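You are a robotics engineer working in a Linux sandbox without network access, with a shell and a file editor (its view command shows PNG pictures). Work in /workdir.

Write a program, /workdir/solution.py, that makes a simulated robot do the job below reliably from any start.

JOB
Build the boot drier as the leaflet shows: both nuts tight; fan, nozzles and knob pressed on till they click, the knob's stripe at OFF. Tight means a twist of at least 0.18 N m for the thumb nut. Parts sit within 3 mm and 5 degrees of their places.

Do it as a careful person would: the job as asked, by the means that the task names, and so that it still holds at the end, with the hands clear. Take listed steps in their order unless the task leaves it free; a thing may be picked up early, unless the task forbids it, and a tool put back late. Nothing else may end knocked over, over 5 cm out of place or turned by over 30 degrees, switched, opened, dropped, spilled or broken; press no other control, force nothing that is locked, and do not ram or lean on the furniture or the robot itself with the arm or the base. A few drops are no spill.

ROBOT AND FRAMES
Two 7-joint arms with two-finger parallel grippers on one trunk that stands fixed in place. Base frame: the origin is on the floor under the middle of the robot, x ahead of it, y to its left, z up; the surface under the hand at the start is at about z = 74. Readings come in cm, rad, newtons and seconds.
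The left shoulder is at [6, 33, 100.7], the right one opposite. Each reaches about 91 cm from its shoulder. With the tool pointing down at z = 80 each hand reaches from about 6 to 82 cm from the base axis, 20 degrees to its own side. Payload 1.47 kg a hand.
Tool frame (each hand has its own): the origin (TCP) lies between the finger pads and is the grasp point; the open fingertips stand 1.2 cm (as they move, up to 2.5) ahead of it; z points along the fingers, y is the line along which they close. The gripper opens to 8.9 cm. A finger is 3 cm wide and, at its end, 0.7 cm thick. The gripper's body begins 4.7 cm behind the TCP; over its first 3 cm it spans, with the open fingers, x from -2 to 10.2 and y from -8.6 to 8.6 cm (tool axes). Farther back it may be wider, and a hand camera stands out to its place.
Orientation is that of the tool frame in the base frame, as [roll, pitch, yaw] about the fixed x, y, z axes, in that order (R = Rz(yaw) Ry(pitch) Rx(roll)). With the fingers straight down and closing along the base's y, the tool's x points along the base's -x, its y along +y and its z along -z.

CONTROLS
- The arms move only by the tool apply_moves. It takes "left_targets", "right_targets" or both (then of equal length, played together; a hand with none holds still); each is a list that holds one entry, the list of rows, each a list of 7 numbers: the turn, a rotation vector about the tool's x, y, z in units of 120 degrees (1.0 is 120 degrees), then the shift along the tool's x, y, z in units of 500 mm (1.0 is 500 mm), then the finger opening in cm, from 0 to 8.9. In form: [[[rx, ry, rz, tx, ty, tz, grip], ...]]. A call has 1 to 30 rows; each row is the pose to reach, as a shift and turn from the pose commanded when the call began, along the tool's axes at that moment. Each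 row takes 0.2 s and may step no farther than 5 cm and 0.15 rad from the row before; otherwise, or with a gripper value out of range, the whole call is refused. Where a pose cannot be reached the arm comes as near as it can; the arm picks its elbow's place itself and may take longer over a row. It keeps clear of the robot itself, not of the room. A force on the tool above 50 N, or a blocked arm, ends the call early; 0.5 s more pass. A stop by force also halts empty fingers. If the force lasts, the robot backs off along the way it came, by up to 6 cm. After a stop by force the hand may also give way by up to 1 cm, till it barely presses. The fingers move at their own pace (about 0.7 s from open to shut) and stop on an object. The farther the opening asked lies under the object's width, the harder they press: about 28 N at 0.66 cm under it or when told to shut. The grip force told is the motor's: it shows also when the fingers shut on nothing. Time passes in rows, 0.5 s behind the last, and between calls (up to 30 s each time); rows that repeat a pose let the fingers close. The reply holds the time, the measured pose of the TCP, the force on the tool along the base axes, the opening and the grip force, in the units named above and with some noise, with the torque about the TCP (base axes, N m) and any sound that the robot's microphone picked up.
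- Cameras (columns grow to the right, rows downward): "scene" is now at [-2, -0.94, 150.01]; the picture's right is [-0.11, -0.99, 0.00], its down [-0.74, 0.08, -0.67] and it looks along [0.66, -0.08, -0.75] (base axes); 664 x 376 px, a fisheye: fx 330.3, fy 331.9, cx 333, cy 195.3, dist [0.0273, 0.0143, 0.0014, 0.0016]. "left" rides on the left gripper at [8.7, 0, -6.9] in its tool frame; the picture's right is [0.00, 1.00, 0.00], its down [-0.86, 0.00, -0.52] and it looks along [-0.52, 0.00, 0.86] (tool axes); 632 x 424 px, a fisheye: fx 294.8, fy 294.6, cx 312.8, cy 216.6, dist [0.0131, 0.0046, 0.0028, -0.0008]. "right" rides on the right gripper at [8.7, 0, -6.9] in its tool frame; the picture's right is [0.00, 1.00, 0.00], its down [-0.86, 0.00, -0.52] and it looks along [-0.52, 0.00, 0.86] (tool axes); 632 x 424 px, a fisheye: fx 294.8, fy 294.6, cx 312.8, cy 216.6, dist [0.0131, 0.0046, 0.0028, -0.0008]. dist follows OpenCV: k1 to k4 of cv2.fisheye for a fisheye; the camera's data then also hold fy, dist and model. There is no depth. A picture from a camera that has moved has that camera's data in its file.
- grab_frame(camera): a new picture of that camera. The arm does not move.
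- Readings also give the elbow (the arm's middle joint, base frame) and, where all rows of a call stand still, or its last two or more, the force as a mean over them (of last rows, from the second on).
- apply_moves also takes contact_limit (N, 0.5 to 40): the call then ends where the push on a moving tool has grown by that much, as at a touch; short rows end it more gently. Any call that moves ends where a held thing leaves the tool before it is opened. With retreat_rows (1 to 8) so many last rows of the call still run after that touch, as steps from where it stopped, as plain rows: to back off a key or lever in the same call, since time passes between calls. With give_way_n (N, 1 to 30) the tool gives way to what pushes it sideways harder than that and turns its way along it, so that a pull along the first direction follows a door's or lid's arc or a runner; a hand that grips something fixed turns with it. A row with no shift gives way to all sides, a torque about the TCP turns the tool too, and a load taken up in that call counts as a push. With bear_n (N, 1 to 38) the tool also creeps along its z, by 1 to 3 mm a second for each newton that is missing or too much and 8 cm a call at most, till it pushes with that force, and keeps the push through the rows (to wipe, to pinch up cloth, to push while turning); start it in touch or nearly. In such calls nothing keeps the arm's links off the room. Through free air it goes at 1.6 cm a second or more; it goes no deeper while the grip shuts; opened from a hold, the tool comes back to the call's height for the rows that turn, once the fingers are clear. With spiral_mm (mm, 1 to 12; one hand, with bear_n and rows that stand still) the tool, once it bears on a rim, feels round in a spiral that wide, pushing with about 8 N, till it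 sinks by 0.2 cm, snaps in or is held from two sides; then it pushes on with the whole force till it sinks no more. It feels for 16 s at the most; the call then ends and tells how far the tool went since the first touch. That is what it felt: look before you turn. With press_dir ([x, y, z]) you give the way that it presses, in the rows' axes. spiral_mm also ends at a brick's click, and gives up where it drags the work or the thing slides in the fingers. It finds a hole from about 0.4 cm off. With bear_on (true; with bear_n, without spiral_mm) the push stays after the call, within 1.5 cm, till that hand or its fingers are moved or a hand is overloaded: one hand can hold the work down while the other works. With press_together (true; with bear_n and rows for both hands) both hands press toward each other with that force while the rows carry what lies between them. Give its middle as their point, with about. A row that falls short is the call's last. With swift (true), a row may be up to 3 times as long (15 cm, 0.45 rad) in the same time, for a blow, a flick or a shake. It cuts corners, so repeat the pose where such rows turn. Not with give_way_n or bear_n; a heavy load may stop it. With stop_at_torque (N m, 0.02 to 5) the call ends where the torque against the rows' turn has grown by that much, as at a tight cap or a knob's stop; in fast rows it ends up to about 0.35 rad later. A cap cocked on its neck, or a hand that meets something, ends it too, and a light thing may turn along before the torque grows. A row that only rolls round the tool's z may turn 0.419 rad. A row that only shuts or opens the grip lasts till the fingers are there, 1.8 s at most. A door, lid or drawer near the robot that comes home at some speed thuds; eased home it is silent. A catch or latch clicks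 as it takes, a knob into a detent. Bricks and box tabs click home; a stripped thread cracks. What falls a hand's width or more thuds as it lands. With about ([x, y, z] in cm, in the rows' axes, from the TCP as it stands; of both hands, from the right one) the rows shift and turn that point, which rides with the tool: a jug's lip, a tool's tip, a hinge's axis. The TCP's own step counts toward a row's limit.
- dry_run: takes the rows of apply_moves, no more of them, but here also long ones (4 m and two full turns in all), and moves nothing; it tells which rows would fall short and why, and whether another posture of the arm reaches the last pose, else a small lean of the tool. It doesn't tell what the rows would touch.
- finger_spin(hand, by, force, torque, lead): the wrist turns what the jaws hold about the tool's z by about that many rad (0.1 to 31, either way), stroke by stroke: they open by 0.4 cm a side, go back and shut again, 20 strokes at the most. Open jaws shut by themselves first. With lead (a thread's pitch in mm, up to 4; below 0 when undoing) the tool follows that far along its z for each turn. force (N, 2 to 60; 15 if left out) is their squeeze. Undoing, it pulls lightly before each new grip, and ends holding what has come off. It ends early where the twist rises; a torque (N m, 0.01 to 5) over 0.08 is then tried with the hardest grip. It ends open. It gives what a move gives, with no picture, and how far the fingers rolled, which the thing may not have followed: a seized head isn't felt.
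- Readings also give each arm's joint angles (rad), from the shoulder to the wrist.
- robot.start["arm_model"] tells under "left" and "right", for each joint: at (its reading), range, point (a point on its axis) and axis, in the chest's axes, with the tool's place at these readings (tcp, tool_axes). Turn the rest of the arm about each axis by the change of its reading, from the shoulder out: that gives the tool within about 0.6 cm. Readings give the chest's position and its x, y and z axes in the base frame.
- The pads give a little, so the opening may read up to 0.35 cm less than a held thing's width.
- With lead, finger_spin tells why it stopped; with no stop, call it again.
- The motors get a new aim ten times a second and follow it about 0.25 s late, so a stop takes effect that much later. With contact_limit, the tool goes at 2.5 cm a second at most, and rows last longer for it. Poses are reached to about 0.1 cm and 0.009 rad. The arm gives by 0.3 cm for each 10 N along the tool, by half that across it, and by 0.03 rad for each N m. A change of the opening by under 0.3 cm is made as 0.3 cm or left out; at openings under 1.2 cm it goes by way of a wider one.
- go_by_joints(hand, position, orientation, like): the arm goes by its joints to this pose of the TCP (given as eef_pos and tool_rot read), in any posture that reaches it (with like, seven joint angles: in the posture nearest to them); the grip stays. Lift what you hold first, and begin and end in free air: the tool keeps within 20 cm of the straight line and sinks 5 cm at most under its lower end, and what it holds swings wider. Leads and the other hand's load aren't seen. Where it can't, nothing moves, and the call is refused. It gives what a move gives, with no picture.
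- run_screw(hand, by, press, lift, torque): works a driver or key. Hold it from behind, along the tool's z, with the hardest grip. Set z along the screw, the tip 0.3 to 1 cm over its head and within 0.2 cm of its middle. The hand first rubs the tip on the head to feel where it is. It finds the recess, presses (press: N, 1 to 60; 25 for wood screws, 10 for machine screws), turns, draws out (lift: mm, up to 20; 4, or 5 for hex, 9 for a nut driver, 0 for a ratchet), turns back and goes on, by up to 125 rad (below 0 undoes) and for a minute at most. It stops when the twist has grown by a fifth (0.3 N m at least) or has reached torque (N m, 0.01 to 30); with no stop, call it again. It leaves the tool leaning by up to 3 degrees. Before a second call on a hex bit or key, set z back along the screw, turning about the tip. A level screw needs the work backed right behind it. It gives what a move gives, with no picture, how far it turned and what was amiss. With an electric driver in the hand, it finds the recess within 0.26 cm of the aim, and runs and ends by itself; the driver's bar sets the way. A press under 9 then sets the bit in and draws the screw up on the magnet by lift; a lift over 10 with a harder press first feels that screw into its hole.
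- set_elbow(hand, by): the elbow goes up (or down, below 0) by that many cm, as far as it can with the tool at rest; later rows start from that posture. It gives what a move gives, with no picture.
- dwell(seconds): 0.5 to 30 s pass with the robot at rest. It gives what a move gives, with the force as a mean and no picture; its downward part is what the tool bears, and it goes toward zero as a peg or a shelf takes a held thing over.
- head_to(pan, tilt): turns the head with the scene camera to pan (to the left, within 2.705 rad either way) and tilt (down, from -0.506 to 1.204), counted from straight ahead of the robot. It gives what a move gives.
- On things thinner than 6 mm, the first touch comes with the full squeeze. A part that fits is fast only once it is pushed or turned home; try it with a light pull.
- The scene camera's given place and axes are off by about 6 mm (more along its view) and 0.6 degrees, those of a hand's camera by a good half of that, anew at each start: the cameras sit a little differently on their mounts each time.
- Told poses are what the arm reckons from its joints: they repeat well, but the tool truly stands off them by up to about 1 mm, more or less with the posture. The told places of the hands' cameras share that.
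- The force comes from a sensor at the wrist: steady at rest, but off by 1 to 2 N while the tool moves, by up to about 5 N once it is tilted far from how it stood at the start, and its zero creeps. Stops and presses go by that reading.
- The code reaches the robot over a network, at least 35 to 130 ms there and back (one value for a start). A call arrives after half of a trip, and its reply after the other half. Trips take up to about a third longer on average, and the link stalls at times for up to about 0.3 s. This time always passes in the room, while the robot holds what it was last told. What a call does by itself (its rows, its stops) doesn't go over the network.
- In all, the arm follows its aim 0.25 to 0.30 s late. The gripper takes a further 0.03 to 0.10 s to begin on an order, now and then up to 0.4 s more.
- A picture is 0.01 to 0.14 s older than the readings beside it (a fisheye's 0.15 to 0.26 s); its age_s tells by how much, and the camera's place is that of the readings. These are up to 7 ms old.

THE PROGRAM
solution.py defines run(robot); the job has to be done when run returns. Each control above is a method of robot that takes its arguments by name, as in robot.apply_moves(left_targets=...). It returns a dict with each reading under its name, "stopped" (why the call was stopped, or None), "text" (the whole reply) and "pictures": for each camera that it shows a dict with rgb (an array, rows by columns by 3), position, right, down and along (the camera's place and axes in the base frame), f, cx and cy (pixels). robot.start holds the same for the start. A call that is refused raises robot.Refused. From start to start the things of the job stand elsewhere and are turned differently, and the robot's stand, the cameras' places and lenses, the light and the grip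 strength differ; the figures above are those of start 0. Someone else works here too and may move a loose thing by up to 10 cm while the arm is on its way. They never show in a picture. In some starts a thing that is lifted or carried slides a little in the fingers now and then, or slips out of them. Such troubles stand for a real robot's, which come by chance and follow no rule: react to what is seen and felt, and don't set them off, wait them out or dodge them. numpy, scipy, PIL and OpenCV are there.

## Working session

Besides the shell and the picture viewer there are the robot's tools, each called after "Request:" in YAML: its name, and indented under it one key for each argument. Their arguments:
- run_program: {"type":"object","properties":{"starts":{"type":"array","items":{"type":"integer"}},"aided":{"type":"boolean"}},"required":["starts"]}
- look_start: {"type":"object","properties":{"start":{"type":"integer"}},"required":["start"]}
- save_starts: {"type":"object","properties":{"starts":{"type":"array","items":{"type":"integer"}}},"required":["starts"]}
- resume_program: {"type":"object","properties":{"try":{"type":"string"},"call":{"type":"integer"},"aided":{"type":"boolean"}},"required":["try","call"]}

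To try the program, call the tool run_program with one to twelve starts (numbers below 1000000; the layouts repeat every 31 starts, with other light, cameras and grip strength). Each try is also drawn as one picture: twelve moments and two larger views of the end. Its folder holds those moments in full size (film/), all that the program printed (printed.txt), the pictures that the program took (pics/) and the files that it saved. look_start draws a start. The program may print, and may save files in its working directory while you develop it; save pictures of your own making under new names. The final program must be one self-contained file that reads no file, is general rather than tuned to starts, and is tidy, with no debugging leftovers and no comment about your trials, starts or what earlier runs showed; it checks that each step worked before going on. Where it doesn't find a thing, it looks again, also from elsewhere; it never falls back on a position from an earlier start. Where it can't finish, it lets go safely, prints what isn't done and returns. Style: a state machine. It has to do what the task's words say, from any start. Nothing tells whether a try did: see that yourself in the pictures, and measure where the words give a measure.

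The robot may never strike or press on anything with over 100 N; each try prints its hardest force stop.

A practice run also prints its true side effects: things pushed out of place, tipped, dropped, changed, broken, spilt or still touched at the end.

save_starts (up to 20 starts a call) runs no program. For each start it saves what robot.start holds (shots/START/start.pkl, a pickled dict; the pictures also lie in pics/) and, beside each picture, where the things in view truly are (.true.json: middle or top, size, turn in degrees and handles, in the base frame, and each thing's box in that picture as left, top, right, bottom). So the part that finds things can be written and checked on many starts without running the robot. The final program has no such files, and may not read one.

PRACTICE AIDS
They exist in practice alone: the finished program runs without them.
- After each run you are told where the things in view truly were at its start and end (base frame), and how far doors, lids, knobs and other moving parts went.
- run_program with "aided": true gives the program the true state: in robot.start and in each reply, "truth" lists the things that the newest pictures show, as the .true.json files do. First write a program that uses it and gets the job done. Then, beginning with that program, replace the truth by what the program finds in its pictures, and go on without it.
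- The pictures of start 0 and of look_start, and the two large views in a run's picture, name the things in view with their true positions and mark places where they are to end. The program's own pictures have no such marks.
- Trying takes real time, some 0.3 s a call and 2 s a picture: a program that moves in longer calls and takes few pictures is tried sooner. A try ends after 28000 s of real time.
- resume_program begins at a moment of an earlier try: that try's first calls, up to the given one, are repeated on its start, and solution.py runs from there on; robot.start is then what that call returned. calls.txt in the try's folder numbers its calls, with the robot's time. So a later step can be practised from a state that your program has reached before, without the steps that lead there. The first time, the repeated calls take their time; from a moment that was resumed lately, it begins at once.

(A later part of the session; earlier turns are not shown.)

```bash
cd /workdir; cat /tmp/a.txt /tmp/b.txt | cut -c1-220; cat dev/all2.sh; wc -l src/*.py
```

```text
31 0 51s bae 67|cor 76|bod 68 68|loe 49 48|fan 64|fir 61 50|noe 86 82 78 72|she 50 37|nut 41 34|knb 54
      short tube at [ 60.  -15.2  78.6] err [-0.   -0.01 -0.12] tilt 118/58 v0.50
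32 1 56s bae 73|cor 82|bod 58 70|loe 51 49|fan 68|fir 63 61|noe 80 76 75 72|she 47 43|nut 65 57|knb 41
33 2 47s bae 66|cor 74|bod 65 66|loe 44 42|fan 70|fir 50 43|noe 73 73 71 69|she 37 23|nut 55 43|knb 49
34 3 47s bae 72|cor 76|bod 63 69|loe 46 42|fan 66|fir 56 47|noe 75 70 68 64|she 49 43|nut 55 53|knb 29
35 4 41s bae 68|cor 76|bod 68 68|loe 49 49|fan 61|fir 54 44|noe 84 75 75 72|she 51 46|nut 58 55|knb 55
36 5 36s bae 73|cor 81|bod 69 69|loe 54 51|fan 66|fir 62 57|noe 79 75 75 69|she 51 50|nut 62 53|knb 44
37 6 43s bae 71|cor 78|bod 64 60|loe 51 49|fan 62|fir 61 59|noe 81 77 76 69|she 53 45|nut 64 48|knb 31
38 7 42s bae 65|cor 75|bod 64 63|loe 46 45|fan 63|fir 55 47|noe 75 71 67 66|she 43 36|nut 59 51|knb 53
      nozzle at [ 48.7 -10.9  76.4] err [0.09 0.01 0.9 ] tilt 0/180 v0.68
39 8 39s bae 72|cor 77|bod 65 71|loe 48 47|fan 60|fir 53 49|noe 76 72 72 63|she 46 41|nut 60 55|knb 49
40 9 38s bae 71|cor 75|bod 65 69|loe 47 45|fan 66|fir 55 38|noe 84 75 74 72|she 50 50|nut 60 53|knb 40
41 10 52s bae 65|cor 76|bod 63 71|loe 41 39|fan 62|fir 55 40|noe 79 72 65 62|she 39 30|nut 64 42|knb 52
42 11 33s bae 72|cor 78|bod 65 70|loe 49 47|fan 64|fir 56 46|noe 83 78 75 66|she 52 47|nut 60 59|knb 56
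43 12 45s bae 69|cor 79|bod 67 62|loe 46 43|fan 62|fir 39 33|noe 68 64 62 62|she 44 37|nut 57 39|knb 39
      nut at [ 35.7 -25.2  75.6] err [0.47 0.26 0.85] tilt 0/0 v0.39
44 13 38s bae 70|cor 76|bod 62 62|loe 47 45|fan 64|fir 56 46|noe 78 75 73 71|she 43 40|nut 58 50|knb 46
45 14 47s bae 72|cor 78|bod 66 65|loe 49 47|fan 63|fir 53 49|noe 75 75 74 73|she 45 32|nut 70 63|knb 37
46 15 50s bae 74|cor 80|bod 67 60|loe 53 49|fan 65|fir 65 62|noe 79 78 76 74|she 55 49|nut 57 56|knb 34
47 16 43s bae 73|cor 82|bod 61 67|loe 49 48|fan 69|fir 62 56|noe 81 81 78 57|she 43 35|nut 62 58|knb 40
49 18 46s bae 72|cor 82|bod 62 70|loe 52 49|fan 72|fir 68 65|noe 87 84 72 60|she 76 47|nut 64 62|knb 31
50 19 44s bae 72|cor 80|bod 67 68|loe 54 50|fan 61|fir 66 51|noe 81 79 79 78|she 59 55|nut 67 58|knb 43
51 20 42s bae 73|cor 77|bod 61 67|loe 48 47|fan 68|fir 64 54|noe 77 77 70 69|she 74 70|nut 53 28|knb 26
53 22 36s bae 78|cor 81|bod 67 70|loe 54 52|fan 69|fir 67 62|noe 88 84 84 82|she 58 41|nut 69 61|knb 49
55 24 37s bae 75|cor 80|bod 61 69|loe 51 48|fan 71|fir 61 57|noe 85 84 76 71|she 50 48|nut 58 56|knb 44
56 25 39s bae 67|cor 71|bod 62 70|loe 47 43|fan 67|fir 56 50|noe 81 79 76 53|she 30 24|nut 61 55|knb 52
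57 26 40s bae 72|cor 77|bod 59 57|loe 49 47|fan 70|fir 61 59|noe 75 73 71 76|she 57 42|nut 61 60|knb 36
58 27 42s bae 70|cor 81|bod 65 70|loe 50 49|fan 65|fir 69 63|noe 86 76 73 62|she 76 49|nut 63 61|knb 31
59 28 32s bae 75|cor 81|bod 64 69|loe 51 47|fan 66|fir 65 63|noe 82 80 77 69|she 48 33|nut 60 46|knb 37
60 29 37s bae 78|cor 83|bod 67 74|loe 54 53|fan 69|fir 65 58|noe 86 81 80 79|she 52 47|nut 55 32|knb 57
(python3 dev/t2.py 31 32 33 34 35 36 37 38 39 40 41 42 43 44 > /tmp/a.txt 2>&1 & python3 dev/t2.py 45 46 47 49 50 51 53 55 56 57 58 59 60 > /tmp/b.txt 2>&1; wait); cat /tmp/a.txt /tmp/b.txt
  102 src/00_head.py
  199 src/10_shape.py
   63 src/15_parts.py
  101 src/20_view.py
   85 src/30_fit.py
  248 src/40_find.py
   64 src/50_kin.py
  862 total
```

```bash
cd /workdir; cat src/00_head.py src/10_shape.py src/15_parts.py
```

```text
"""Builds the boot drier: fan, filters, cover, nuts, knob, long tubes, short tubes, nozzles.

Lengths are in cm, angles in rad, forces in N. Every part is found in the hand cameras' pictures by
fitting its shape, and every step is a state that checks its own result before the next one begins.
"""
import functools
import itertools

import cv2
import numpy as np
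from scipy import ndimage
from scipy.spatial.transform import Rotation

UP = np.array([0.0, 0.0, 1.0])
HANDS = ("left", "right")
CHANCE = np.random.default_rng(1)


# ---------------------------------------------------------------- geometry

def unit(v):
    v = np.asarray(v, float)
    return v / (np.linalg.norm(v, axis=-1, keepdims=True) + 1e-12)


def turn(vector):
    vector = np.array(vector, float)
    return Rotation.from_rotvec(vector.reshape(-1, 3)).as_matrix().reshape(vector.shape + (3,))


def turn_vector(R):
    return Rotation.from_matrix(np.array(R).reshape(-1, 3, 3)).as_rotvec().reshape(R.shape[:-1])


def turn_onto(a, b):
    """The smallest turn that takes direction a to direction b."""
    axis = np.cross(a, b) + 1e-7 * np.cross(a, [0.6, 0.7, 0.39])
    return turn(unit(axis * 1e6) * angle_between(a, b)[..., None])


def angle_between(a, b):
    return np.arctan2(np.linalg.norm(np.cross(a, b), axis=-1), np.sum(np.multiply(a, b), axis=-1))


class Pose:
    """A place and three axes, or an array of them; poses chain with @."""

    def __init__(self, p=(0, 0, 0), R=np.eye(3)):
        p, R = np.array(p, float), np.array(R, float)
        many = np.broadcast_shapes(p.shape[:-1], R.shape[:-2])
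        self.p, self.R = np.broadcast_to(p, many + (3,)), np.broadcast_to(R, many + (3, 3))

    def __matmul__(self, other):
        return Pose((self.R @ other.p[..., None])[..., 0] + self.p, self.R @ other.R)

    def __getitem__(self, index):
        return Pose(self.p[index], self.R[index])

    def __len__(self):
        return len(self.p)

    def flat(self):
        return Pose(self.p.reshape(-1, 3), self.R.reshape(-1, 3, 3))

    def inverse(self):
        return Pose(-(self.p[..., None, :] @ self.R)[..., 0, :], np.swapaxes(self.R, -1, -2))

    def out(self, points):
        points = np.asarray(points, float)
        return points @ np.swapaxes(self.R, -1, -2) + (self.p if points.ndim == 1 else self.p[..., None, :])

    def into(self, points):
        return (np.asarray(points, float) - self.p) @ self.R

    def shifted(self, shift):
        return Pose(self.p + shift, self.R)

    def backed(self, distance):
        return self.shifted(-np.asarray(distance)[..., None] * self.z)

    @property
    def z(self):
        return self.R[..., 2]

    @property
    def yaw(self):
        return np.arctan2(self.R[..., 1, 0], self.R[..., 0, 0])


def level(p, yaw=0.0):
    return Pose(p, turn(np.multiply.outer(yaw, UP)))


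def joined(poses):
    poses = [pose.flat() for pose in poses]
    return Pose(np.concatenate([pose.p for pose in poses]), np.concatenate([pose.R for pose in poses]))


def circle(n):
    return np.arange(n) * 2 * np.pi / n


PAINTS = ("wood", "pale", "orange", "brass", "teal", "green", "white", "grey", "dark", "none")
WOOD, PALE, ORANGE, BRASS, TEAL, GREEN, WHITE, GREY, DARK, NONE = range(len(PAINTS))


def spread(length, pitch):
    """Evenly spaced shares of a length, about a pitch apart, as a column."""
    n = max(1, round(length / pitch))
    return (np.arange(n)[:, None] + 0.5) / n


class Shape:
    """A solid of boxes and turned bodies, with points on its skin and the edges that a camera can see on it.

    A box is (paint, x, y, half x, half y, bottom, top), a turned body (paint, x, y, [(radius, z), ...]),
    and a ring (x, y, radius, z, facing) is the rim of a hole in a face that looks up (1) or down (-1).
    """

    def __init__(self, boxes=(), turned=(), rings=(), pitch=0.3):
        self.boxes = np.array([(x, y, (a + b) / 2, hx, hy, (b - a) / 2)
                               for _, x, y, hx, hy, a, b in boxes]).reshape(-1, 6)
        self.cones = np.array([(x, y, r, a, s, b, paint) for paint, x, y, line in turned
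                               for (r, a), (s, b) in zip(line, line[1:]) if b > a]).reshape(-1, 7)
        x, y, r, a, s, b = self.cones.T[:6]
        self.rods = np.stack([x, y, (a + b) / 2, np.minimum(r, s), np.maximum(r, s), (b - a) / 2], 1)
        self.pitch, self.runs, self.patches, self.pieces = pitch, [], [], []
        for (paint, *_), box in zip(boxes, self.boxes):
            self.add_box(paint, box[:3], box[3:])
            self.pieces.append((paint, np.concatenate([run[0] for run in self.runs[-12:]])))
        for paint, x, y, line in turned:
            self.add_turned(paint, x, y, np.array([(0, line[0][1]), *line, (0, line[-1][1])], float))
            self.pieces.append((paint, np.concatenate([run[0] for run in self.runs[-len(line):]])))
        for x, y, r, z, facing in rings:
            self.add_circle(NONE, x, y, r, z, (0, facing), (0, facing))
        self.points, self.along, self.face_a, self.face_b, self.paint = map(np.concatenate, zip(*self.runs))
        self.sharp = ((self.face_a * self.face_b).sum(1) < 0.6) | (self.paint == NONE)
        self.middle = (self.points.min(0) + self.points.max(0)) / 2
        self.radius = np.linalg.norm(self.points - self.middle, axis=1).max()
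        self.skin = np.concatenate(self.patches + [self.points[::2]])

    def probes(self):
        """Points about the middle: on the skin, with weights above 0, and just clear of it, with weights below 0."""
        inner = CHANCE.choice(self.skin, 100)
        outer = CHANCE.choice(self.skin, 2000) + 1.2 * unit(CHANCE.normal(size=(2000, 3)))
        outer = outer[self.distance(outer) > 0.9][:100]
        return np.vstack([inner, outer]) - self.middle, np.r_[np.full(100, 0.01), np.full(len(outer), -0.5 / len(outer))]

    def add_run(self, paint, *columns):
        n = len(columns[0])
        self.runs.append([np.broadcast_to(c, (n, 3)) for c in columns] + [np.full(n, paint)])

    def add_box(self, paint, middle, half):
        for k, side in itertools.product(range(3), (-1, 1)):
            along, a, b = np.roll(np.eye(3), -k, axis=0) * [[1], [side], [1]]
            for c in (b, -b):
                shares = 2 * spread(2 * half[k], self.pitch) - 1
                self.add_run(paint, middle + (a + c + shares * along) * half, along, a, c)
            s, t = (2 * spread(2 * half @ e, 4 * self.pitch) - 1 for e in (along, b))
            self.patches.append((middle + (a + s[:, None] * along + t * b) * half).reshape(-1, 3))

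    def add_turned(self, paint, x, y, line):
        normals = unit(np.diff(line, axis=0))[:, ::-1] * [1, -1]
        for (r, z), below, above in zip(line[1:-1], normals, normals[1:]):
            self.add_circle(paint, x, y, r, z, below, above)
        for a, b in zip(line, line[1:]):
            for r, z in a + (b - a) * spread(np.linalg.norm(b - a), 4 * self.pitch):
                t = circle(max(3, round(1.6 * r / self.pitch)))
                self.patches.append((x, y, z) + r * np.stack([np.cos(t), np.sin(t), 0 * t], 1))

    def add_circle(self, paint, x, y, r, z, below, above):
        t = circle(max(16, round(2 * np.pi * r / self.pitch)))
        out = np.stack([np.cos(t), np.sin(t), 0 * t], 1)
        self.add_run(paint, (x, y, z) + r * out, np.cross(UP, out),
                     below[0] * out + below[1] * UP, above[0] * out + above[1] * UP)

    def distance(self, points):
        """Signed distance of points from the surface."""
        x, y, z = np.moveaxis(points, -1, 0)
        best = np.full(x.shape, np.inf)
        for cx, cy, cz, hx, hy, hz in self.boxes:
            a, b, c = np.abs(x - cx) - hx, np.abs(y - cy) - hy, np.abs(z - cz) - hz
            beyond = np.sqrt(np.maximum(a, 0) ** 2 + np.maximum(b, 0) ** 2 + np.maximum(c, 0) ** 2)
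            best = np.minimum(best, beyond + np.minimum(np.maximum(np.maximum(a, b), c), 0))
        for cx, cy, cz, _, r, hz in self.rods:
            a, c = np.sqrt((x - cx) ** 2 + (y - cy) ** 2) - r, np.abs(z - cz) - hz
            beyond = np.sqrt(np.maximum(a, 0) ** 2 + np.maximum(c, 0) ** 2)
            best = np.minimum(best, beyond + np.minimum(np.maximum(a, c), 0))
        return best

    def hides(self, points, eye, grow=0.0):
        """Which points this solid, grown by so much, hides from the eye."""
        d = (eye - points + 1e-9)[:, None]
        o = points[:, None] - self.boxes[:, :3]
        mid, half = -o / d, np.maximum(self.boxes[:, 3:] + grow, 0) / np.abs(d)
        hidden = (np.maximum((mid - half).max(-1), 0) < np.minimum((mid + half).min(-1), 1)).any(1)
        o = points[:, None] - self.rods[:, :3]
        dd = (d[..., :2] ** 2).sum(-1)
        mid = -(o[..., :2] * d[..., :2]).sum(-1) / dd
        half = mid ** 2 - ((o[..., :2] ** 2).sum(-1) - np.maximum(self.rods[:, 3] + grow, 0) ** 2) / dd
        half = np.sqrt(np.maximum(half, 0))
        z_mid, z_half = -o[..., 2] / d[..., 2], (self.rods[:, 5] + grow / 3) / np.abs(d[..., 2])
        enter, leave = np.maximum(mid - half, z_mid - z_half), np.minimum(mid + half, z_mid + z_half)
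        return hidden | (np.maximum(enter, 0) < np.minimum(leave, 1)).any(1)

    def edges(self, eye):
        """Points on the visible edges, their directions, the way out of the outline (none on creases), their paints."""
        sight = unit(eye - self.points)
        a, b = (self.face_a * sight).sum(1), (self.face_b * sight).sum(1)
        outline = (a > 0) != (b > 0)
        keep = outline | ((a > 0.08) & (b > 0.08) & self.sharp)
        outward = (self.face_a + self.face_b) * outline[:, None]
        found = [(self.points[keep], self.along[keep], outward[keep], self.paint[keep])]
        for x, y, r, low, s, high, paint in self.cones:
            e = eye - (x, y, low)
            cosine = (r + (s - r) / (high - low) * e[2]) / (np.hypot(e[0], e[1]) + 1e-9)
            shares = spread(np.hypot(high - low, s - r), self.pitch)
            for side in (-1, 1) if abs(cosine) < 0.97 else ():
                t = np.arctan2(e[1], e[0]) + side * np.arccos(cosine)
                out, each = np.array([np.cos(t), np.sin(t), 0]), np.ones_like(shares)
                run, normal = (s - r) * out + (high - low) * UP, (high - low) * out - (s - r) * UP
                found.append(((x, y, low) + r * out + shares * run, each * unit(run), each * unit(normal),
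                              np.full(len(shares), int(paint))))
        points, along, outward, paint = map(np.concatenate, zip(*found))
        seen = ~self.hides(points, eye, -0.06)
        return points[seen], along[seen], outward[seen], paint[seen]


class Thing:
    """A shape at a pose."""

    def __init__(self, kind, pose, shape=None):
        self.kind, self.pose, self.shape = kind, pose, shape or SHAPES[kind]

    @property
    def middle(self):
        return self.pose.out(self.shape.middle)

    @property
    def skin(self):
        return self.pose.out(self.shape.skin)

    def at(self, pose):
        return Thing(self.kind, pose, self.shape)

    def distance(self, points):
        return self.shape.distance(self.pose.into(points))

    def hides(self, points, eye, grow=0.0):
        sight = eye - points
        share = np.clip(((self.middle - points) * sight).sum(1) / (sight ** 2).sum(1), 0, 1)
        near = np.linalg.norm(points + share[:, None] * sight - self.middle, axis=1) < self.shape.radius + 1
        if near.any():
            near[near] = self.shape.hides(self.pose.into(points[near]), self.pose.into(eye), grow)
        return near


# ---------------------------------------------------------------- the gripper

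WIDE = 8.9


def tip_ahead(opening):
    """How far the fingertips stand ahead of the TCP; they swing forward as they close."""
    return np.sqrt(5.5 ** 2 - (opening / 2 - 0.89) ** 2) - 3.0


@functools.lru_cache(maxsize=None)
def gripper_shape(opening):
    """Fingers, links and body, without the camera and the wrist."""
    tip, side = tip_ahead(opening), opening / 2
    boxes = [(NONE, 0, 0, 2.5, 5.1, -9, -4.7), (NONE, 0, 0, 3.7, 5.0, -15.5, -9), (NONE, -4.6, 0, 1.3, 1.8, -11.9, -8)]
    for s in (-1, 1):
        boxes += [(NONE, 0, s * (side + 0.38), 1.5, 0.38, tip - 1.3, tip),
                  (NONE, 0, s * (side + 0.55), 1.5, 0.55, tip - 4.2, tip - 1.3),
                  (NONE, 0, s * (side + 0.8), 1.45, 0.8, tip - 7.5, tip - 4.2),
                  (NONE, 0, s * (side + 1.9), 0.75, 0.8, tip - 7.5, tip - 4.3),
                  (NONE, 0, s * (side + 3.4), 0.75, 0.9, tip - 8.6, tip - 5.7)]
    return Shape(boxes, pitch=0.4)


class FingerOutline:
    """The outline that the wide open fingers show to their own camera."""

    LINES = [((-1.4, 0, -0.155), (1.3, 0, -0.132)), ((-1.5, 0.054, -0.2), (-1.5, 0.047, -3.3)),
             ((1.3, 0.27, 0.106), (1.3, 0.62, 0.106)), ((1.3, 0.913, -0.15), (1.3, 0.915, -1.4)),
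             ((1.3, 1.012, -1.9), (1.3, 1.021, -3.6))]

    def __init__(self, opening, eye):
        self.middle, points, along = eye, [], []
        for (a, b), side in itertools.product(np.array(self.LINES), ([1, 1, 1], [1, -1, 1])):
            shares = spread(np.linalg.norm(b - a), 0.1)
            points.append((a + (b - a) * shares + (0, opening / 2, tip_ahead(opening))) * side)
            along.append(np.ones_like(shares) * unit(b - a) * side)
        self.points, self.along = np.concatenate(points), np.concatenate(along)

    def edges(self, eye):
        return self.points, self.along, 0 * self.along, np.full(len(self.points), NONE)


# ---------------------------------------------------------------- the parts
# The base's x runs along its length and its y away from the timer panel; a part's z points up as it is built in.

TABLE = 74.0
LEVELS = TABLE + np.array([0.0, 0.9, 1.7])
RIM, DECK = 5.6, 6.05
STUDS = [(-9.8, 0.0), (9.8, 0.0)]
SLOTS = [-6.2, 6.2]
TIMER = (7.0, -10.2)
BACK_SOCKETS = [(-5.0, 4.2), (5.0, 4.2)]
FRONT_SOCKETS = [(-5.0, -4.2), (5.0, -4.2)]
LENGTH = {"long tube": 15.2, "short tube": 10.2}
SPIGOT = 1.2


def tube_shape(paint, length):
    return Shape(turned=[(paint, 0, 0, [(1.27, 0), (1.39, 0.3), (1.39, length - SPIGOT)]),
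                         (DARK, 0, 0, [(1.0, length - SPIGOT), (1.0, length)])], pitch=0.25)


def cover_solids(z):
    sockets = BACK_SOCKETS + FRONT_SOCKETS
    return ([(DARK, 0, 0, 11.5, 7.5, z, z + 0.45), (DARK, 0, 0, 2.1, 0.65, z + 0.45, z + 2.55)],
            [(DARK, *at, [(1.78, z + 0.45), (1.78, z + 2.9)]) for at in sockets],
            [(*at, 1.41, z + 2.9, 1) for at in sockets] + [(*at, 0.33, z + 0.45, 1) for at in STUDS])


def base_shape(covered):
    boxes = [(TEAL, 0, -10, 11.5, 2.5, 0, 3.85)]
    turned = [(GREY, *TIMER, [(0.26, 3.85), (0.26, 4.9)])] + [(GREY, *at, [(0.28, RIM), (0.28, 7.6)]) for at in STUDS]
    if covered:
        lid = cover_solids(RIM)
        return Shape(boxes + [(WHITE, 0, 0, 11.5, 7.5, 0, RIM)] + lid[0], turned + lid[1], lid[2], pitch=0.35)
    boxes += [(WHITE, 0, 0, 11.5, 7.5, 0, 0.9)]
    boxes += [box for s in (-1, 1) for box in ((WHITE, 0, s * 7.3, 11.5, 0.2, 0, RIM), (WHITE, s * 11.3, 0, 0.2, 7.5, 0, RIM))]
    boxes += [(WHITE, x + d, y, 0.17, 0.5, 0.9, 4.5) for x in SLOTS for d in (-0.92, 0.92) for y in (-6.7, 6.7)]
    turned += [(GREY, 0, 0, [(2.0, 0.9), (2.0, 1.78)]), (GREY, 0, 0, [(0.26, 1.78), (0.26, 2.55)])]
    return Shape(boxes, turned + [(WHITE, *at, [(0.8, 0.9), (0.8, RIM)]) for at in STUDS], pitch=0.4)


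SHAPES = {
    "base": base_shape(False),
    "covered base": base_shape(True),
    "cover": Shape(*cover_solids(0), pitch=0.35),
    "fan": Shape(turned=[(ORANGE, 0, 0, [(3.8, 0), (3.8, 0.22), (3.6, 1.8)]), (ORANGE, 0, 0, [(0.89, 1.8), (0.89, 3.4)])],
                 rings=[(0, 0, 0.28, 3.4, 1)], pitch=0.2),
    "filter": Shape([(GREEN, 0, 0, 0.7, 7.05, 0, 4.45)] + [(DARK, x, 0, 0.01, 5.85, 0.73, 3.73) for x in (-0.7, 0.7)],
                    pitch=0.25),
    "nut": Shape(turned=[(BRASS, 0, 0, [(0.7, 0), (0.7, 0.5)]), (BRASS, 0, 0, [(1.27, 0.5), (1.27, 1.5)])],
                 rings=[(0, 0, 0.29, 1.5, 1), (0, 0, 0.29, 0, -1)], pitch=0.15),
    "knob": Shape([(WHITE, -0.61, 0, 0.67, 0.17, 1.9, 2.01)], [(DARK, 0, 0, [(1.38, 0), (1.28, 2.0)])], pitch=0.15),
    "long tube": tube_shape(TEAL, LENGTH["long tube"]),
    "short tube": tube_shape(WHITE, LENGTH["short tube"]),
    "nozzle": Shape(turned=[(ORANGE, 0, 0, [(1.6, 0), (1.6, 1.2), (1.8, 1.8), (1.8, 3.83), (1.4, 4.52), (0.7, 4.8)])],
                    rings=[(0, 0, 1.07, 0, -1)], pitch=0.2),
    "tube board": Shape([(WOOD, 0, 0, 16, 12, 0, 0.9), (WOOD, 8.3, 4, 6.8, 7, 0.9, 2.7)],
                        rings=[(x, y, 1.45, 2.7, 1) for x in (4.5, 11.5) for y in (0.5, 7.5)], pitch=0.5),
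    "cover board": Shape([(WOOD, 0, 0, 16, 13, 0, 0.9)] + [(WOOD, 7.5, y, 6.5, 0.45, 0.9, 1.7) for y in (-7.3, 7.3)]
                         + [(WOOD, x + d, 4, 0.15, 3, 0.9, 1.9) for x in (-5, -11.5) for d in (-0.9, 0.9)], pitch=0.5),
}
BOARDS = {"tube board": 0, "cover board": 57}  # about how far to the left of the tube board each one lies
```

```bash
cd /workdir; cat src/20_view.py src/30_fit.py src/50_kin.py
```

```text
# ---------------------------------------------------------------- pictures

# log(R/G) and log(B/G) of each paint, from glare to shade, in a light that gives the table's wood WOOD_TINT.
WOOD_TINT = np.array([0.306, -0.422])
TINTS = {WOOD: [(0.31, -0.44), (0.33, -0.52)], PALE: [(0.2, -0.25), (0.24, -0.31)],
         ORANGE: [(0.54, -0.45), (0.58, -0.8), (0.66, -1.2), (0.78, -1.7), (0.9, -2.4)],
         BRASS: [(0.08, -0.6), (0.22, -0.88), (0.28, -1.25), (0.3, -1.8)], TEAL: [(-0.33, -0.05), (-0.7, -0.02)],
         GREEN: [(-0.3, -0.32), (-0.6, -0.55)], GREY: [(0.0, 0.0), (0.06, -0.13)]}


def paint_tables():
    """The paint of each tint, how well a pixel's paint speaks for a surface's, and which pixels a surface may give."""
    grid = np.stack(np.meshgrid(*[np.arange(-128, 128) / 50] * 2, indexing="ij"), -1)
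    gaps = [np.min([np.linalg.norm((grid - tint) * [2, 1], axis=-1) for tint in tints], 0) for tints in TINTS.values()]
    like = np.eye(len(PAINTS), dtype=np.float32)
    like[:, [WOOD, PALE]] = -1
    like[WHITE, [WOOD, PALE]] = -0.6, 0.25
    like[DARK, PALE] = 0
    like[TEAL, [GREEN, GREY, DARK]] = 0.7, 0.2, 0.4
    like[WHITE:NONE, WHITE:NONE] = [[1, 0.7, 0], [0.7, 1, 0.7], [-0.3, 0.7, 1]]
    like[[WOOD, NONE]] = 0
    accounts = like > 0.3
    accounts[NONE] = accounts[:, [GREY, DARK]] = accounts[[GREEN, ORANGE], BRASS] = accounts[DARK, WHITE] = True
    return np.array(list(TINTS), np.uint8)[np.argmin(gaps, 0)], like, accounts


PAINT_OF_TINT, LIKE, ACCOUNTS_FOR = paint_tables()


class View:
    """One picture of a hand camera. mount is the camera's pose on the tool, wood the table's colour in it."""

    def __init__(self, picture, tool, opening, mount, wood):
        self.tool, self.camera = tool, tool @ mount
        self.focal = np.array([picture["f"], picture["fy"]])
        self.centre = np.array([picture["cx"], picture["cy"]])
        self.lens = np.r_[picture["dist"][::-1], 1.0]
        self.rgb = picture["rgb"]
        self.size = np.array(self.rgb.shape[1::-1])
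        self.blinds = [Thing("gripper", tool, gripper_shape(round(opening * 5) / 5))]
        shade = np.log((cv2.GaussianBlur(self.rgb.astype(np.float32), (0, 0), 0.8) + 2) / np.float32(wood))
        tint = np.clip((shade[..., ::2] - shade[..., 1:2] + WOOD_TINT) * 50 + 128.5, 0, 255).astype(np.uint8)
        self.paints = PAINT_OF_TINT[tint[..., 0], tint[..., 1]]
        grey, light = self.paints == GREY, shade[..., 1]
        self.paints[grey & (light > 0.15)] = WHITE
        self.paints[(grey & (light < -0.3)) | (shade.max(2) < -1.7)] = DARK

    def smooth(self):
        return cv2.GaussianBlur(self.rgb.astype(np.float32), (0, 0), 0.6)

    def pixels(self, points):
        q = self.camera.into(points)
        r = np.sqrt(q[..., 0] ** 2 + q[..., 1] ** 2) + 1e-9
        t = np.minimum(np.arctan2(r, q[..., 2]), 1.6)
        return self.centre + q[..., :2] * self.focal * (t * np.polyval(self.lens, t * t) / r)[..., None]

    def cells(self, points):
        """The flat index of the pixel of each point; points outside of the picture get a border pixel."""
        uv = np.clip(self.pixels(points) + 0.5, 0, self.size - 1).astype(np.int32)
        return uv[..., 1] * self.size[0] + uv[..., 0]

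    def rays(self, pixels):
        q = (np.asarray(pixels, float) - self.centre) / self.focal
        t = bent = np.linalg.norm(q, axis=-1, keepdims=True) + 1e-9
        for _ in range(5):
            t = bent / np.polyval(self.lens, t * t)
        return np.concatenate([np.sin(t) * q / bent, np.cos(t)], -1) @ self.camera.R.T

    def drawn(self, thing, border):
        """A window of the picture around the thing, and in it the thing's paints on a ground of WOOD."""
        eye, outlines = thing.pose.into(self.camera.p), []
        for paint, points in sorted(thing.shape.pieces, key=lambda piece: -np.linalg.norm(piece[1].mean(0) - eye)):
            uv = self.pixels(thing.pose.out(points))
            uv = uv[(np.abs(uv - self.size / 2) < self.size / 2 + 40).all(1)]
            if len(uv):
                outlines.append((paint, cv2.convexHull(np.int32(16 * uv))))
        corners = np.concatenate([outline[:, 0] // 16 for _, outline in outlines] or [[(0, 0)]])
        low = np.clip(corners.min(0) - border, 0, self.size - 1)
        high = np.clip(corners.max(0) + border, low + 1, self.size)
        canvas = np.full((high - low)[::-1], WOOD, np.uint8)
        for paint, outline in outlines:
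            cv2.fillConvexPoly(canvas, np.int32(outline - 16 * low), paint, shift=4)
        return np.s_[low[1]:high[1], low[0]:high[0]], canvas

    def shows(self, points, others=(), grow=0.15):
        """Which points lie in the picture, hidden neither by the gripper nor by the other things."""
        uv = self.pixels(points)
        seen = ((uv > 6) & (uv < self.size - 7)).all(1)
        seen &= np.linalg.norm((uv - self.centre) / self.focal, axis=1) < 1.03
        for thing in [*self.blinds, *others]:
            seen[seen] = ~thing.hides(points[seen], self.camera.p, grow)
        return seen


def sample(image, uv, how=cv2.INTER_LINEAR):
    """The image at an (n, m) table of pixel places."""
    uv = uv.astype(np.float32)
    return cv2.remap(image, uv[..., 0], uv[..., 1], how, borderMode=cv2.BORDER_REPLICATE)


def edge_evidence(view, thing, others, reach):
    """For each visible edge point of the thing: how its picture moves with it, and the edges seen across it."""
    points, along, outward, paint = thing.shape.edges(thing.pose.into(view.camera.p))
    points = thing.pose.out(points)
    seen = view.shows(points, others)
    if seen.sum() < 6:
        return None
    points, paint = points[seen], paint[seen]
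    uv = view.pixels(points)
    slope = np.moveaxis(view.pixels(points + 0.01 * np.eye(3)[:, None]) - uv, 0, 2) / 0.01
    tangent, out = ((slope @ (way[seen] @ thing.pose.R.T)[..., None])[..., 0] for way in (along, outward))
    tangent = unit(tangent)
    normal = tangent[:, ::-1] * [1, -1]
    outline = (normal * out).sum(1, keepdims=True)
    normal = np.where(outline < 0, -normal, normal)
    offsets = np.arange(-reach - 2, reach + 2.1, 0.5)
    line = uv[:, None] + offsets[:, None] * normal[:, None]
    colours = sum(sample(view.smooth, line + k * tangent[:, None]) for k in (-1.2, 0, 1.2)) / 3
    step = np.linalg.norm(colours[:, 2:] - colours[:, :-2], axis=2) / np.sqrt(colours[:, 1:-1].mean(2) / 100 + 0.1)
    step = ndimage.gaussian_filter1d(step, 0.8, axis=1)
    a, b, c = step[:, :-2], step[:, 1:-1], step[:, 2:]
    peak = (b > a) & (b >= c)
    place = np.where(peak, offsets[2:-2] + 0.25 * (a - c) / np.minimum(a - 2 * b + c, -1e-6), 0)
    own = np.clip(1.5 * LIKE[paint[:, None], sample(view.paints, line, cv2.INTER_NEAREST)], 0, 1)
    own = np.pad(ndimage.uniform_filter1d(own, 3, axis=1), ((0, 0), (2, 2)), "edge")
    hint = np.where((outline != 0) & (paint[:, None] != WOOD), (0.15 + 0.85 * own[:, :-8]) * (1 - 0.6 * own[:, 8:]), 1)
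    return points, (normal[..., None] * slope).sum(1), place, peak * hint * (b ** 2 / (b ** 2 + 64)) ** 2


def fit(views, thing, slack, others=(), widths=(3, 1.5, 1, 0.7), axes=np.eye(3)):
    """Moves the thing till its edges lie on those in the views; returns the share of its edges that was found.

    slack is how far it may shift along and turn about the axes, widths how many pixels off an edge is
    still taken, round by round. Each of several views may be a little off as well.
    """
    first, pivot = thing.pose, thing.middle
    wobble = [0.05] * 3 + [0.0015] * 3 if len(views) > 1 else [1e-5] * 6
    prior = np.diag(1 / np.r_[slack, wobble * len(views)] ** 2)
    total, support = np.zeros(len(prior)), 0.0
    for width in widths:
        table = []
        for k, view in enumerate(views):
            evidence = edge_evidence(view, thing, others, int(3 * width + 2))
            if evidence is not None:
                points, push, place, strength = evidence
                J = np.zeros((len(points), len(prior)))
                J[:, :6] = np.hstack([push @ axes, np.cross(points - thing.middle, push) @ axes])
                J[:, 6 + 6 * k:12 + 6 * k] = np.hstack([push, np.cross(points - view.camera.p, push)])
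                table.append((J, place + (J[:, :6] @ total[:6])[:, None], strength))
        if not table:
            return 0.0
        J, place, strength = map(np.concatenate, zip(*table))
        for _ in range(6):
            match = strength * np.exp(-0.5 * ((place - (J @ total)[:, None]) / width) ** 2)
            found = match.sum(1)
            weight = 0.3 * found / (found + 0.15) / max(1.0, width)
            wanted = (match * place).sum(1) / (found + 1e-9)
            total = np.linalg.solve(J.T @ (J * weight[:, None]) + prior, J.T @ (weight * wanted))
        support = float(np.mean(found / (found + 0.15)))
        R = turn(axes @ total[3:6]) @ first.R
        thing.pose = Pose(pivot + axes @ total[:3] - R @ thing.shape.middle, R)
    return support


def calibrate(shots):
    """A hand camera's true pose on the tool, from its open fingers' outline, and the table's colour in its pictures."""
    told = joined([tool.inverse() @ Pose(p["position"], turn(turn_vector(np.transpose([p["right"], p["down"], p["along"]]))))
                   for p, tool, _ in shots])
    mount = Pose(told.p.mean(0), Rotation.from_matrix(told.R.copy()).mean().as_matrix())
    pixels = np.array([picture["rgb"] for picture, _, _ in shots])
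    spots = pixels[:, ::4, ::4].reshape(-1, 3) + 2.0
    tint = np.log(spots[:, ::2] / spots[:, 1:2])
    centre = WOOD_TINT
    for reach in (0.2, 0.12, 0.08, 0.08):
        wooden = (np.abs(tint - centre).max(1) < reach) & (spots[:, 1] > 40)
        centre = np.median(tint[wooden], 0)
    wood = np.median(spots[wooden, 1]) * np.exp([centre[0], 0, centre[1]])
    view = View({**shots[0][0], "rgb": np.median(pixels, 0)}, Pose(), WIDE, mount, wood)
    view.blinds = []
    fingers = Thing("fingers", Pose(), FingerOutline(np.mean([opening for _, _, opening in shots]), mount.p))
    view.smooth /= 6
    support = fit([view], fingers, [0.22, 0.22, 0.42, 0.004, 0.004, 0.004], (), (14, 10, 7, 5, 3, 2, 1, 0.7), mount.R)
    return (fingers.pose.inverse() @ mount if support > 0.4 else mount), wood


# ---------------------------------------------------------------- the arms

class Kinematics:
    """Forward and inverse kinematics of one arm, for many poses at once."""

    def __init__(self, model, chest, chest_axes):
        C = np.array(chest_axes, float).T
        points = np.array(model["point"], float) @ C.T + chest
        axes = unit(np.array(model["axis"], float) @ C.T)
        tcp = C @ np.array(model["tcp"], float) + chest
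        tool = Rotation.from_matrix(C @ np.array(model["tool_axes"], float).T).as_matrix()
        for j in range(6, -1, -1):
            R = turn(-model["at"][j] * axes[j])
            points[j + 1:] = (points[j + 1:] - points[j]) @ R.T + points[j]
            axes[j + 1:] = axes[j + 1:] @ R.T
            tcp, tool = R @ (tcp - points[j]) + points[j], R @ tool
        self.points, self.axes, self.tcp, self.tool = points, axes, tcp, tool
        self.cross = np.cross(np.eye(3)[None], axes[:, None])
        self.low, self.high = np.array(model["range"], float).T

    def forward(self, q):
        """Tool position and axes, and each joint's point and axis, for q of shape (n, 7)."""
        R = np.broadcast_to(np.eye(3), (len(q), 3, 3))
        at, points, axes = np.broadcast_to(self.points[0], (len(q), 3)), [], []
        for j in range(7):
            points.append(at)
            axes.append(R @ self.axes[j])
            K = self.cross[j]
            R = R @ (np.eye(3) + np.sin(q[:, j, None, None]) * K + (1 - np.cos(q[:, j, None, None])) * (K @ K))
            at = at + R @ ((self.points[j + 1] if j < 6 else self.tcp) - self.points[j])
        return at, R @ self.tool, np.stack(points, 1), np.stack(axes, 1)

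    def track(self, q, p, R, steps=25, settle=0.0):
        """Joint angles near q for the poses, and whether each was reached."""
        q = q.copy()
        for k in range(steps + 1):
            at, axes_now, points, axes = self.forward(q)
            error = np.hstack([(p - at) / 25, turn_vector(R @ axes_now.transpose(0, 2, 1))])
            if k == steps:
                return q, np.abs(error).max(1) < 0.004
            J = np.concatenate([np.cross(axes, at[:, None] - points) / 25, axes], 2).transpose(0, 2, 1)
            inverse = J.transpose(0, 2, 1) @ np.linalg.inv(J @ J.transpose(0, 2, 1) + 0.002 * np.eye(6))
            step = (inverse @ error[..., None])[..., 0]
            if settle and k < steps - 6:
                pull = 2 * (np.maximum(self.low + 0.5 - q, 0) - np.maximum(q - self.high + 0.5, 0))
                pull[:, 2] -= 0.6 * q[:, 2]
                step += settle * (pull - (inverse @ (J @ pull[..., None]))[..., 0])
            step *= np.minimum(1, 0.5 / (np.abs(step).max(1, keepdims=True) + 1e-9))
            q = np.clip(q + step, self.low + 0.05, self.high - 0.05)

    def solve(self, p, R):
        """An elbow-up posture for each pose, and whether it reaches it."""
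        p, R = np.reshape(p, (-1, 3)), np.reshape(R, (-1, 3, 3))
        out = p - 20 * R[:, :, 2] - self.points[0]
        q = np.tile([0, 0.35, 0, 1.5, 0, 1.3, 0.0], (len(p), 1))
        ahead = self.forward(q[:1])[0][0] - self.points[0]
        q[:, 0] = self.axes[0][2] * (np.arctan2(out[:, 1], out[:, 0]) - np.arctan2(ahead[1], ahead[0]))
        _, now, _, axes = self.forward(q)
        level = Rotation.from_rotvec(np.cross(R[:, :, 2], now[:, :, 2])).as_matrix() @ R
        q[:, 6] = np.arctan2((np.cross(now[:, :, 0], level[:, :, 0]) * axes[:, 6]).sum(1),
                             (now[:, :, 0] * level[:, :, 0]).sum(1))
        return self.track(np.clip(q, self.low + 0.1, self.high - 0.1), p, R, 30, 0.6)
```

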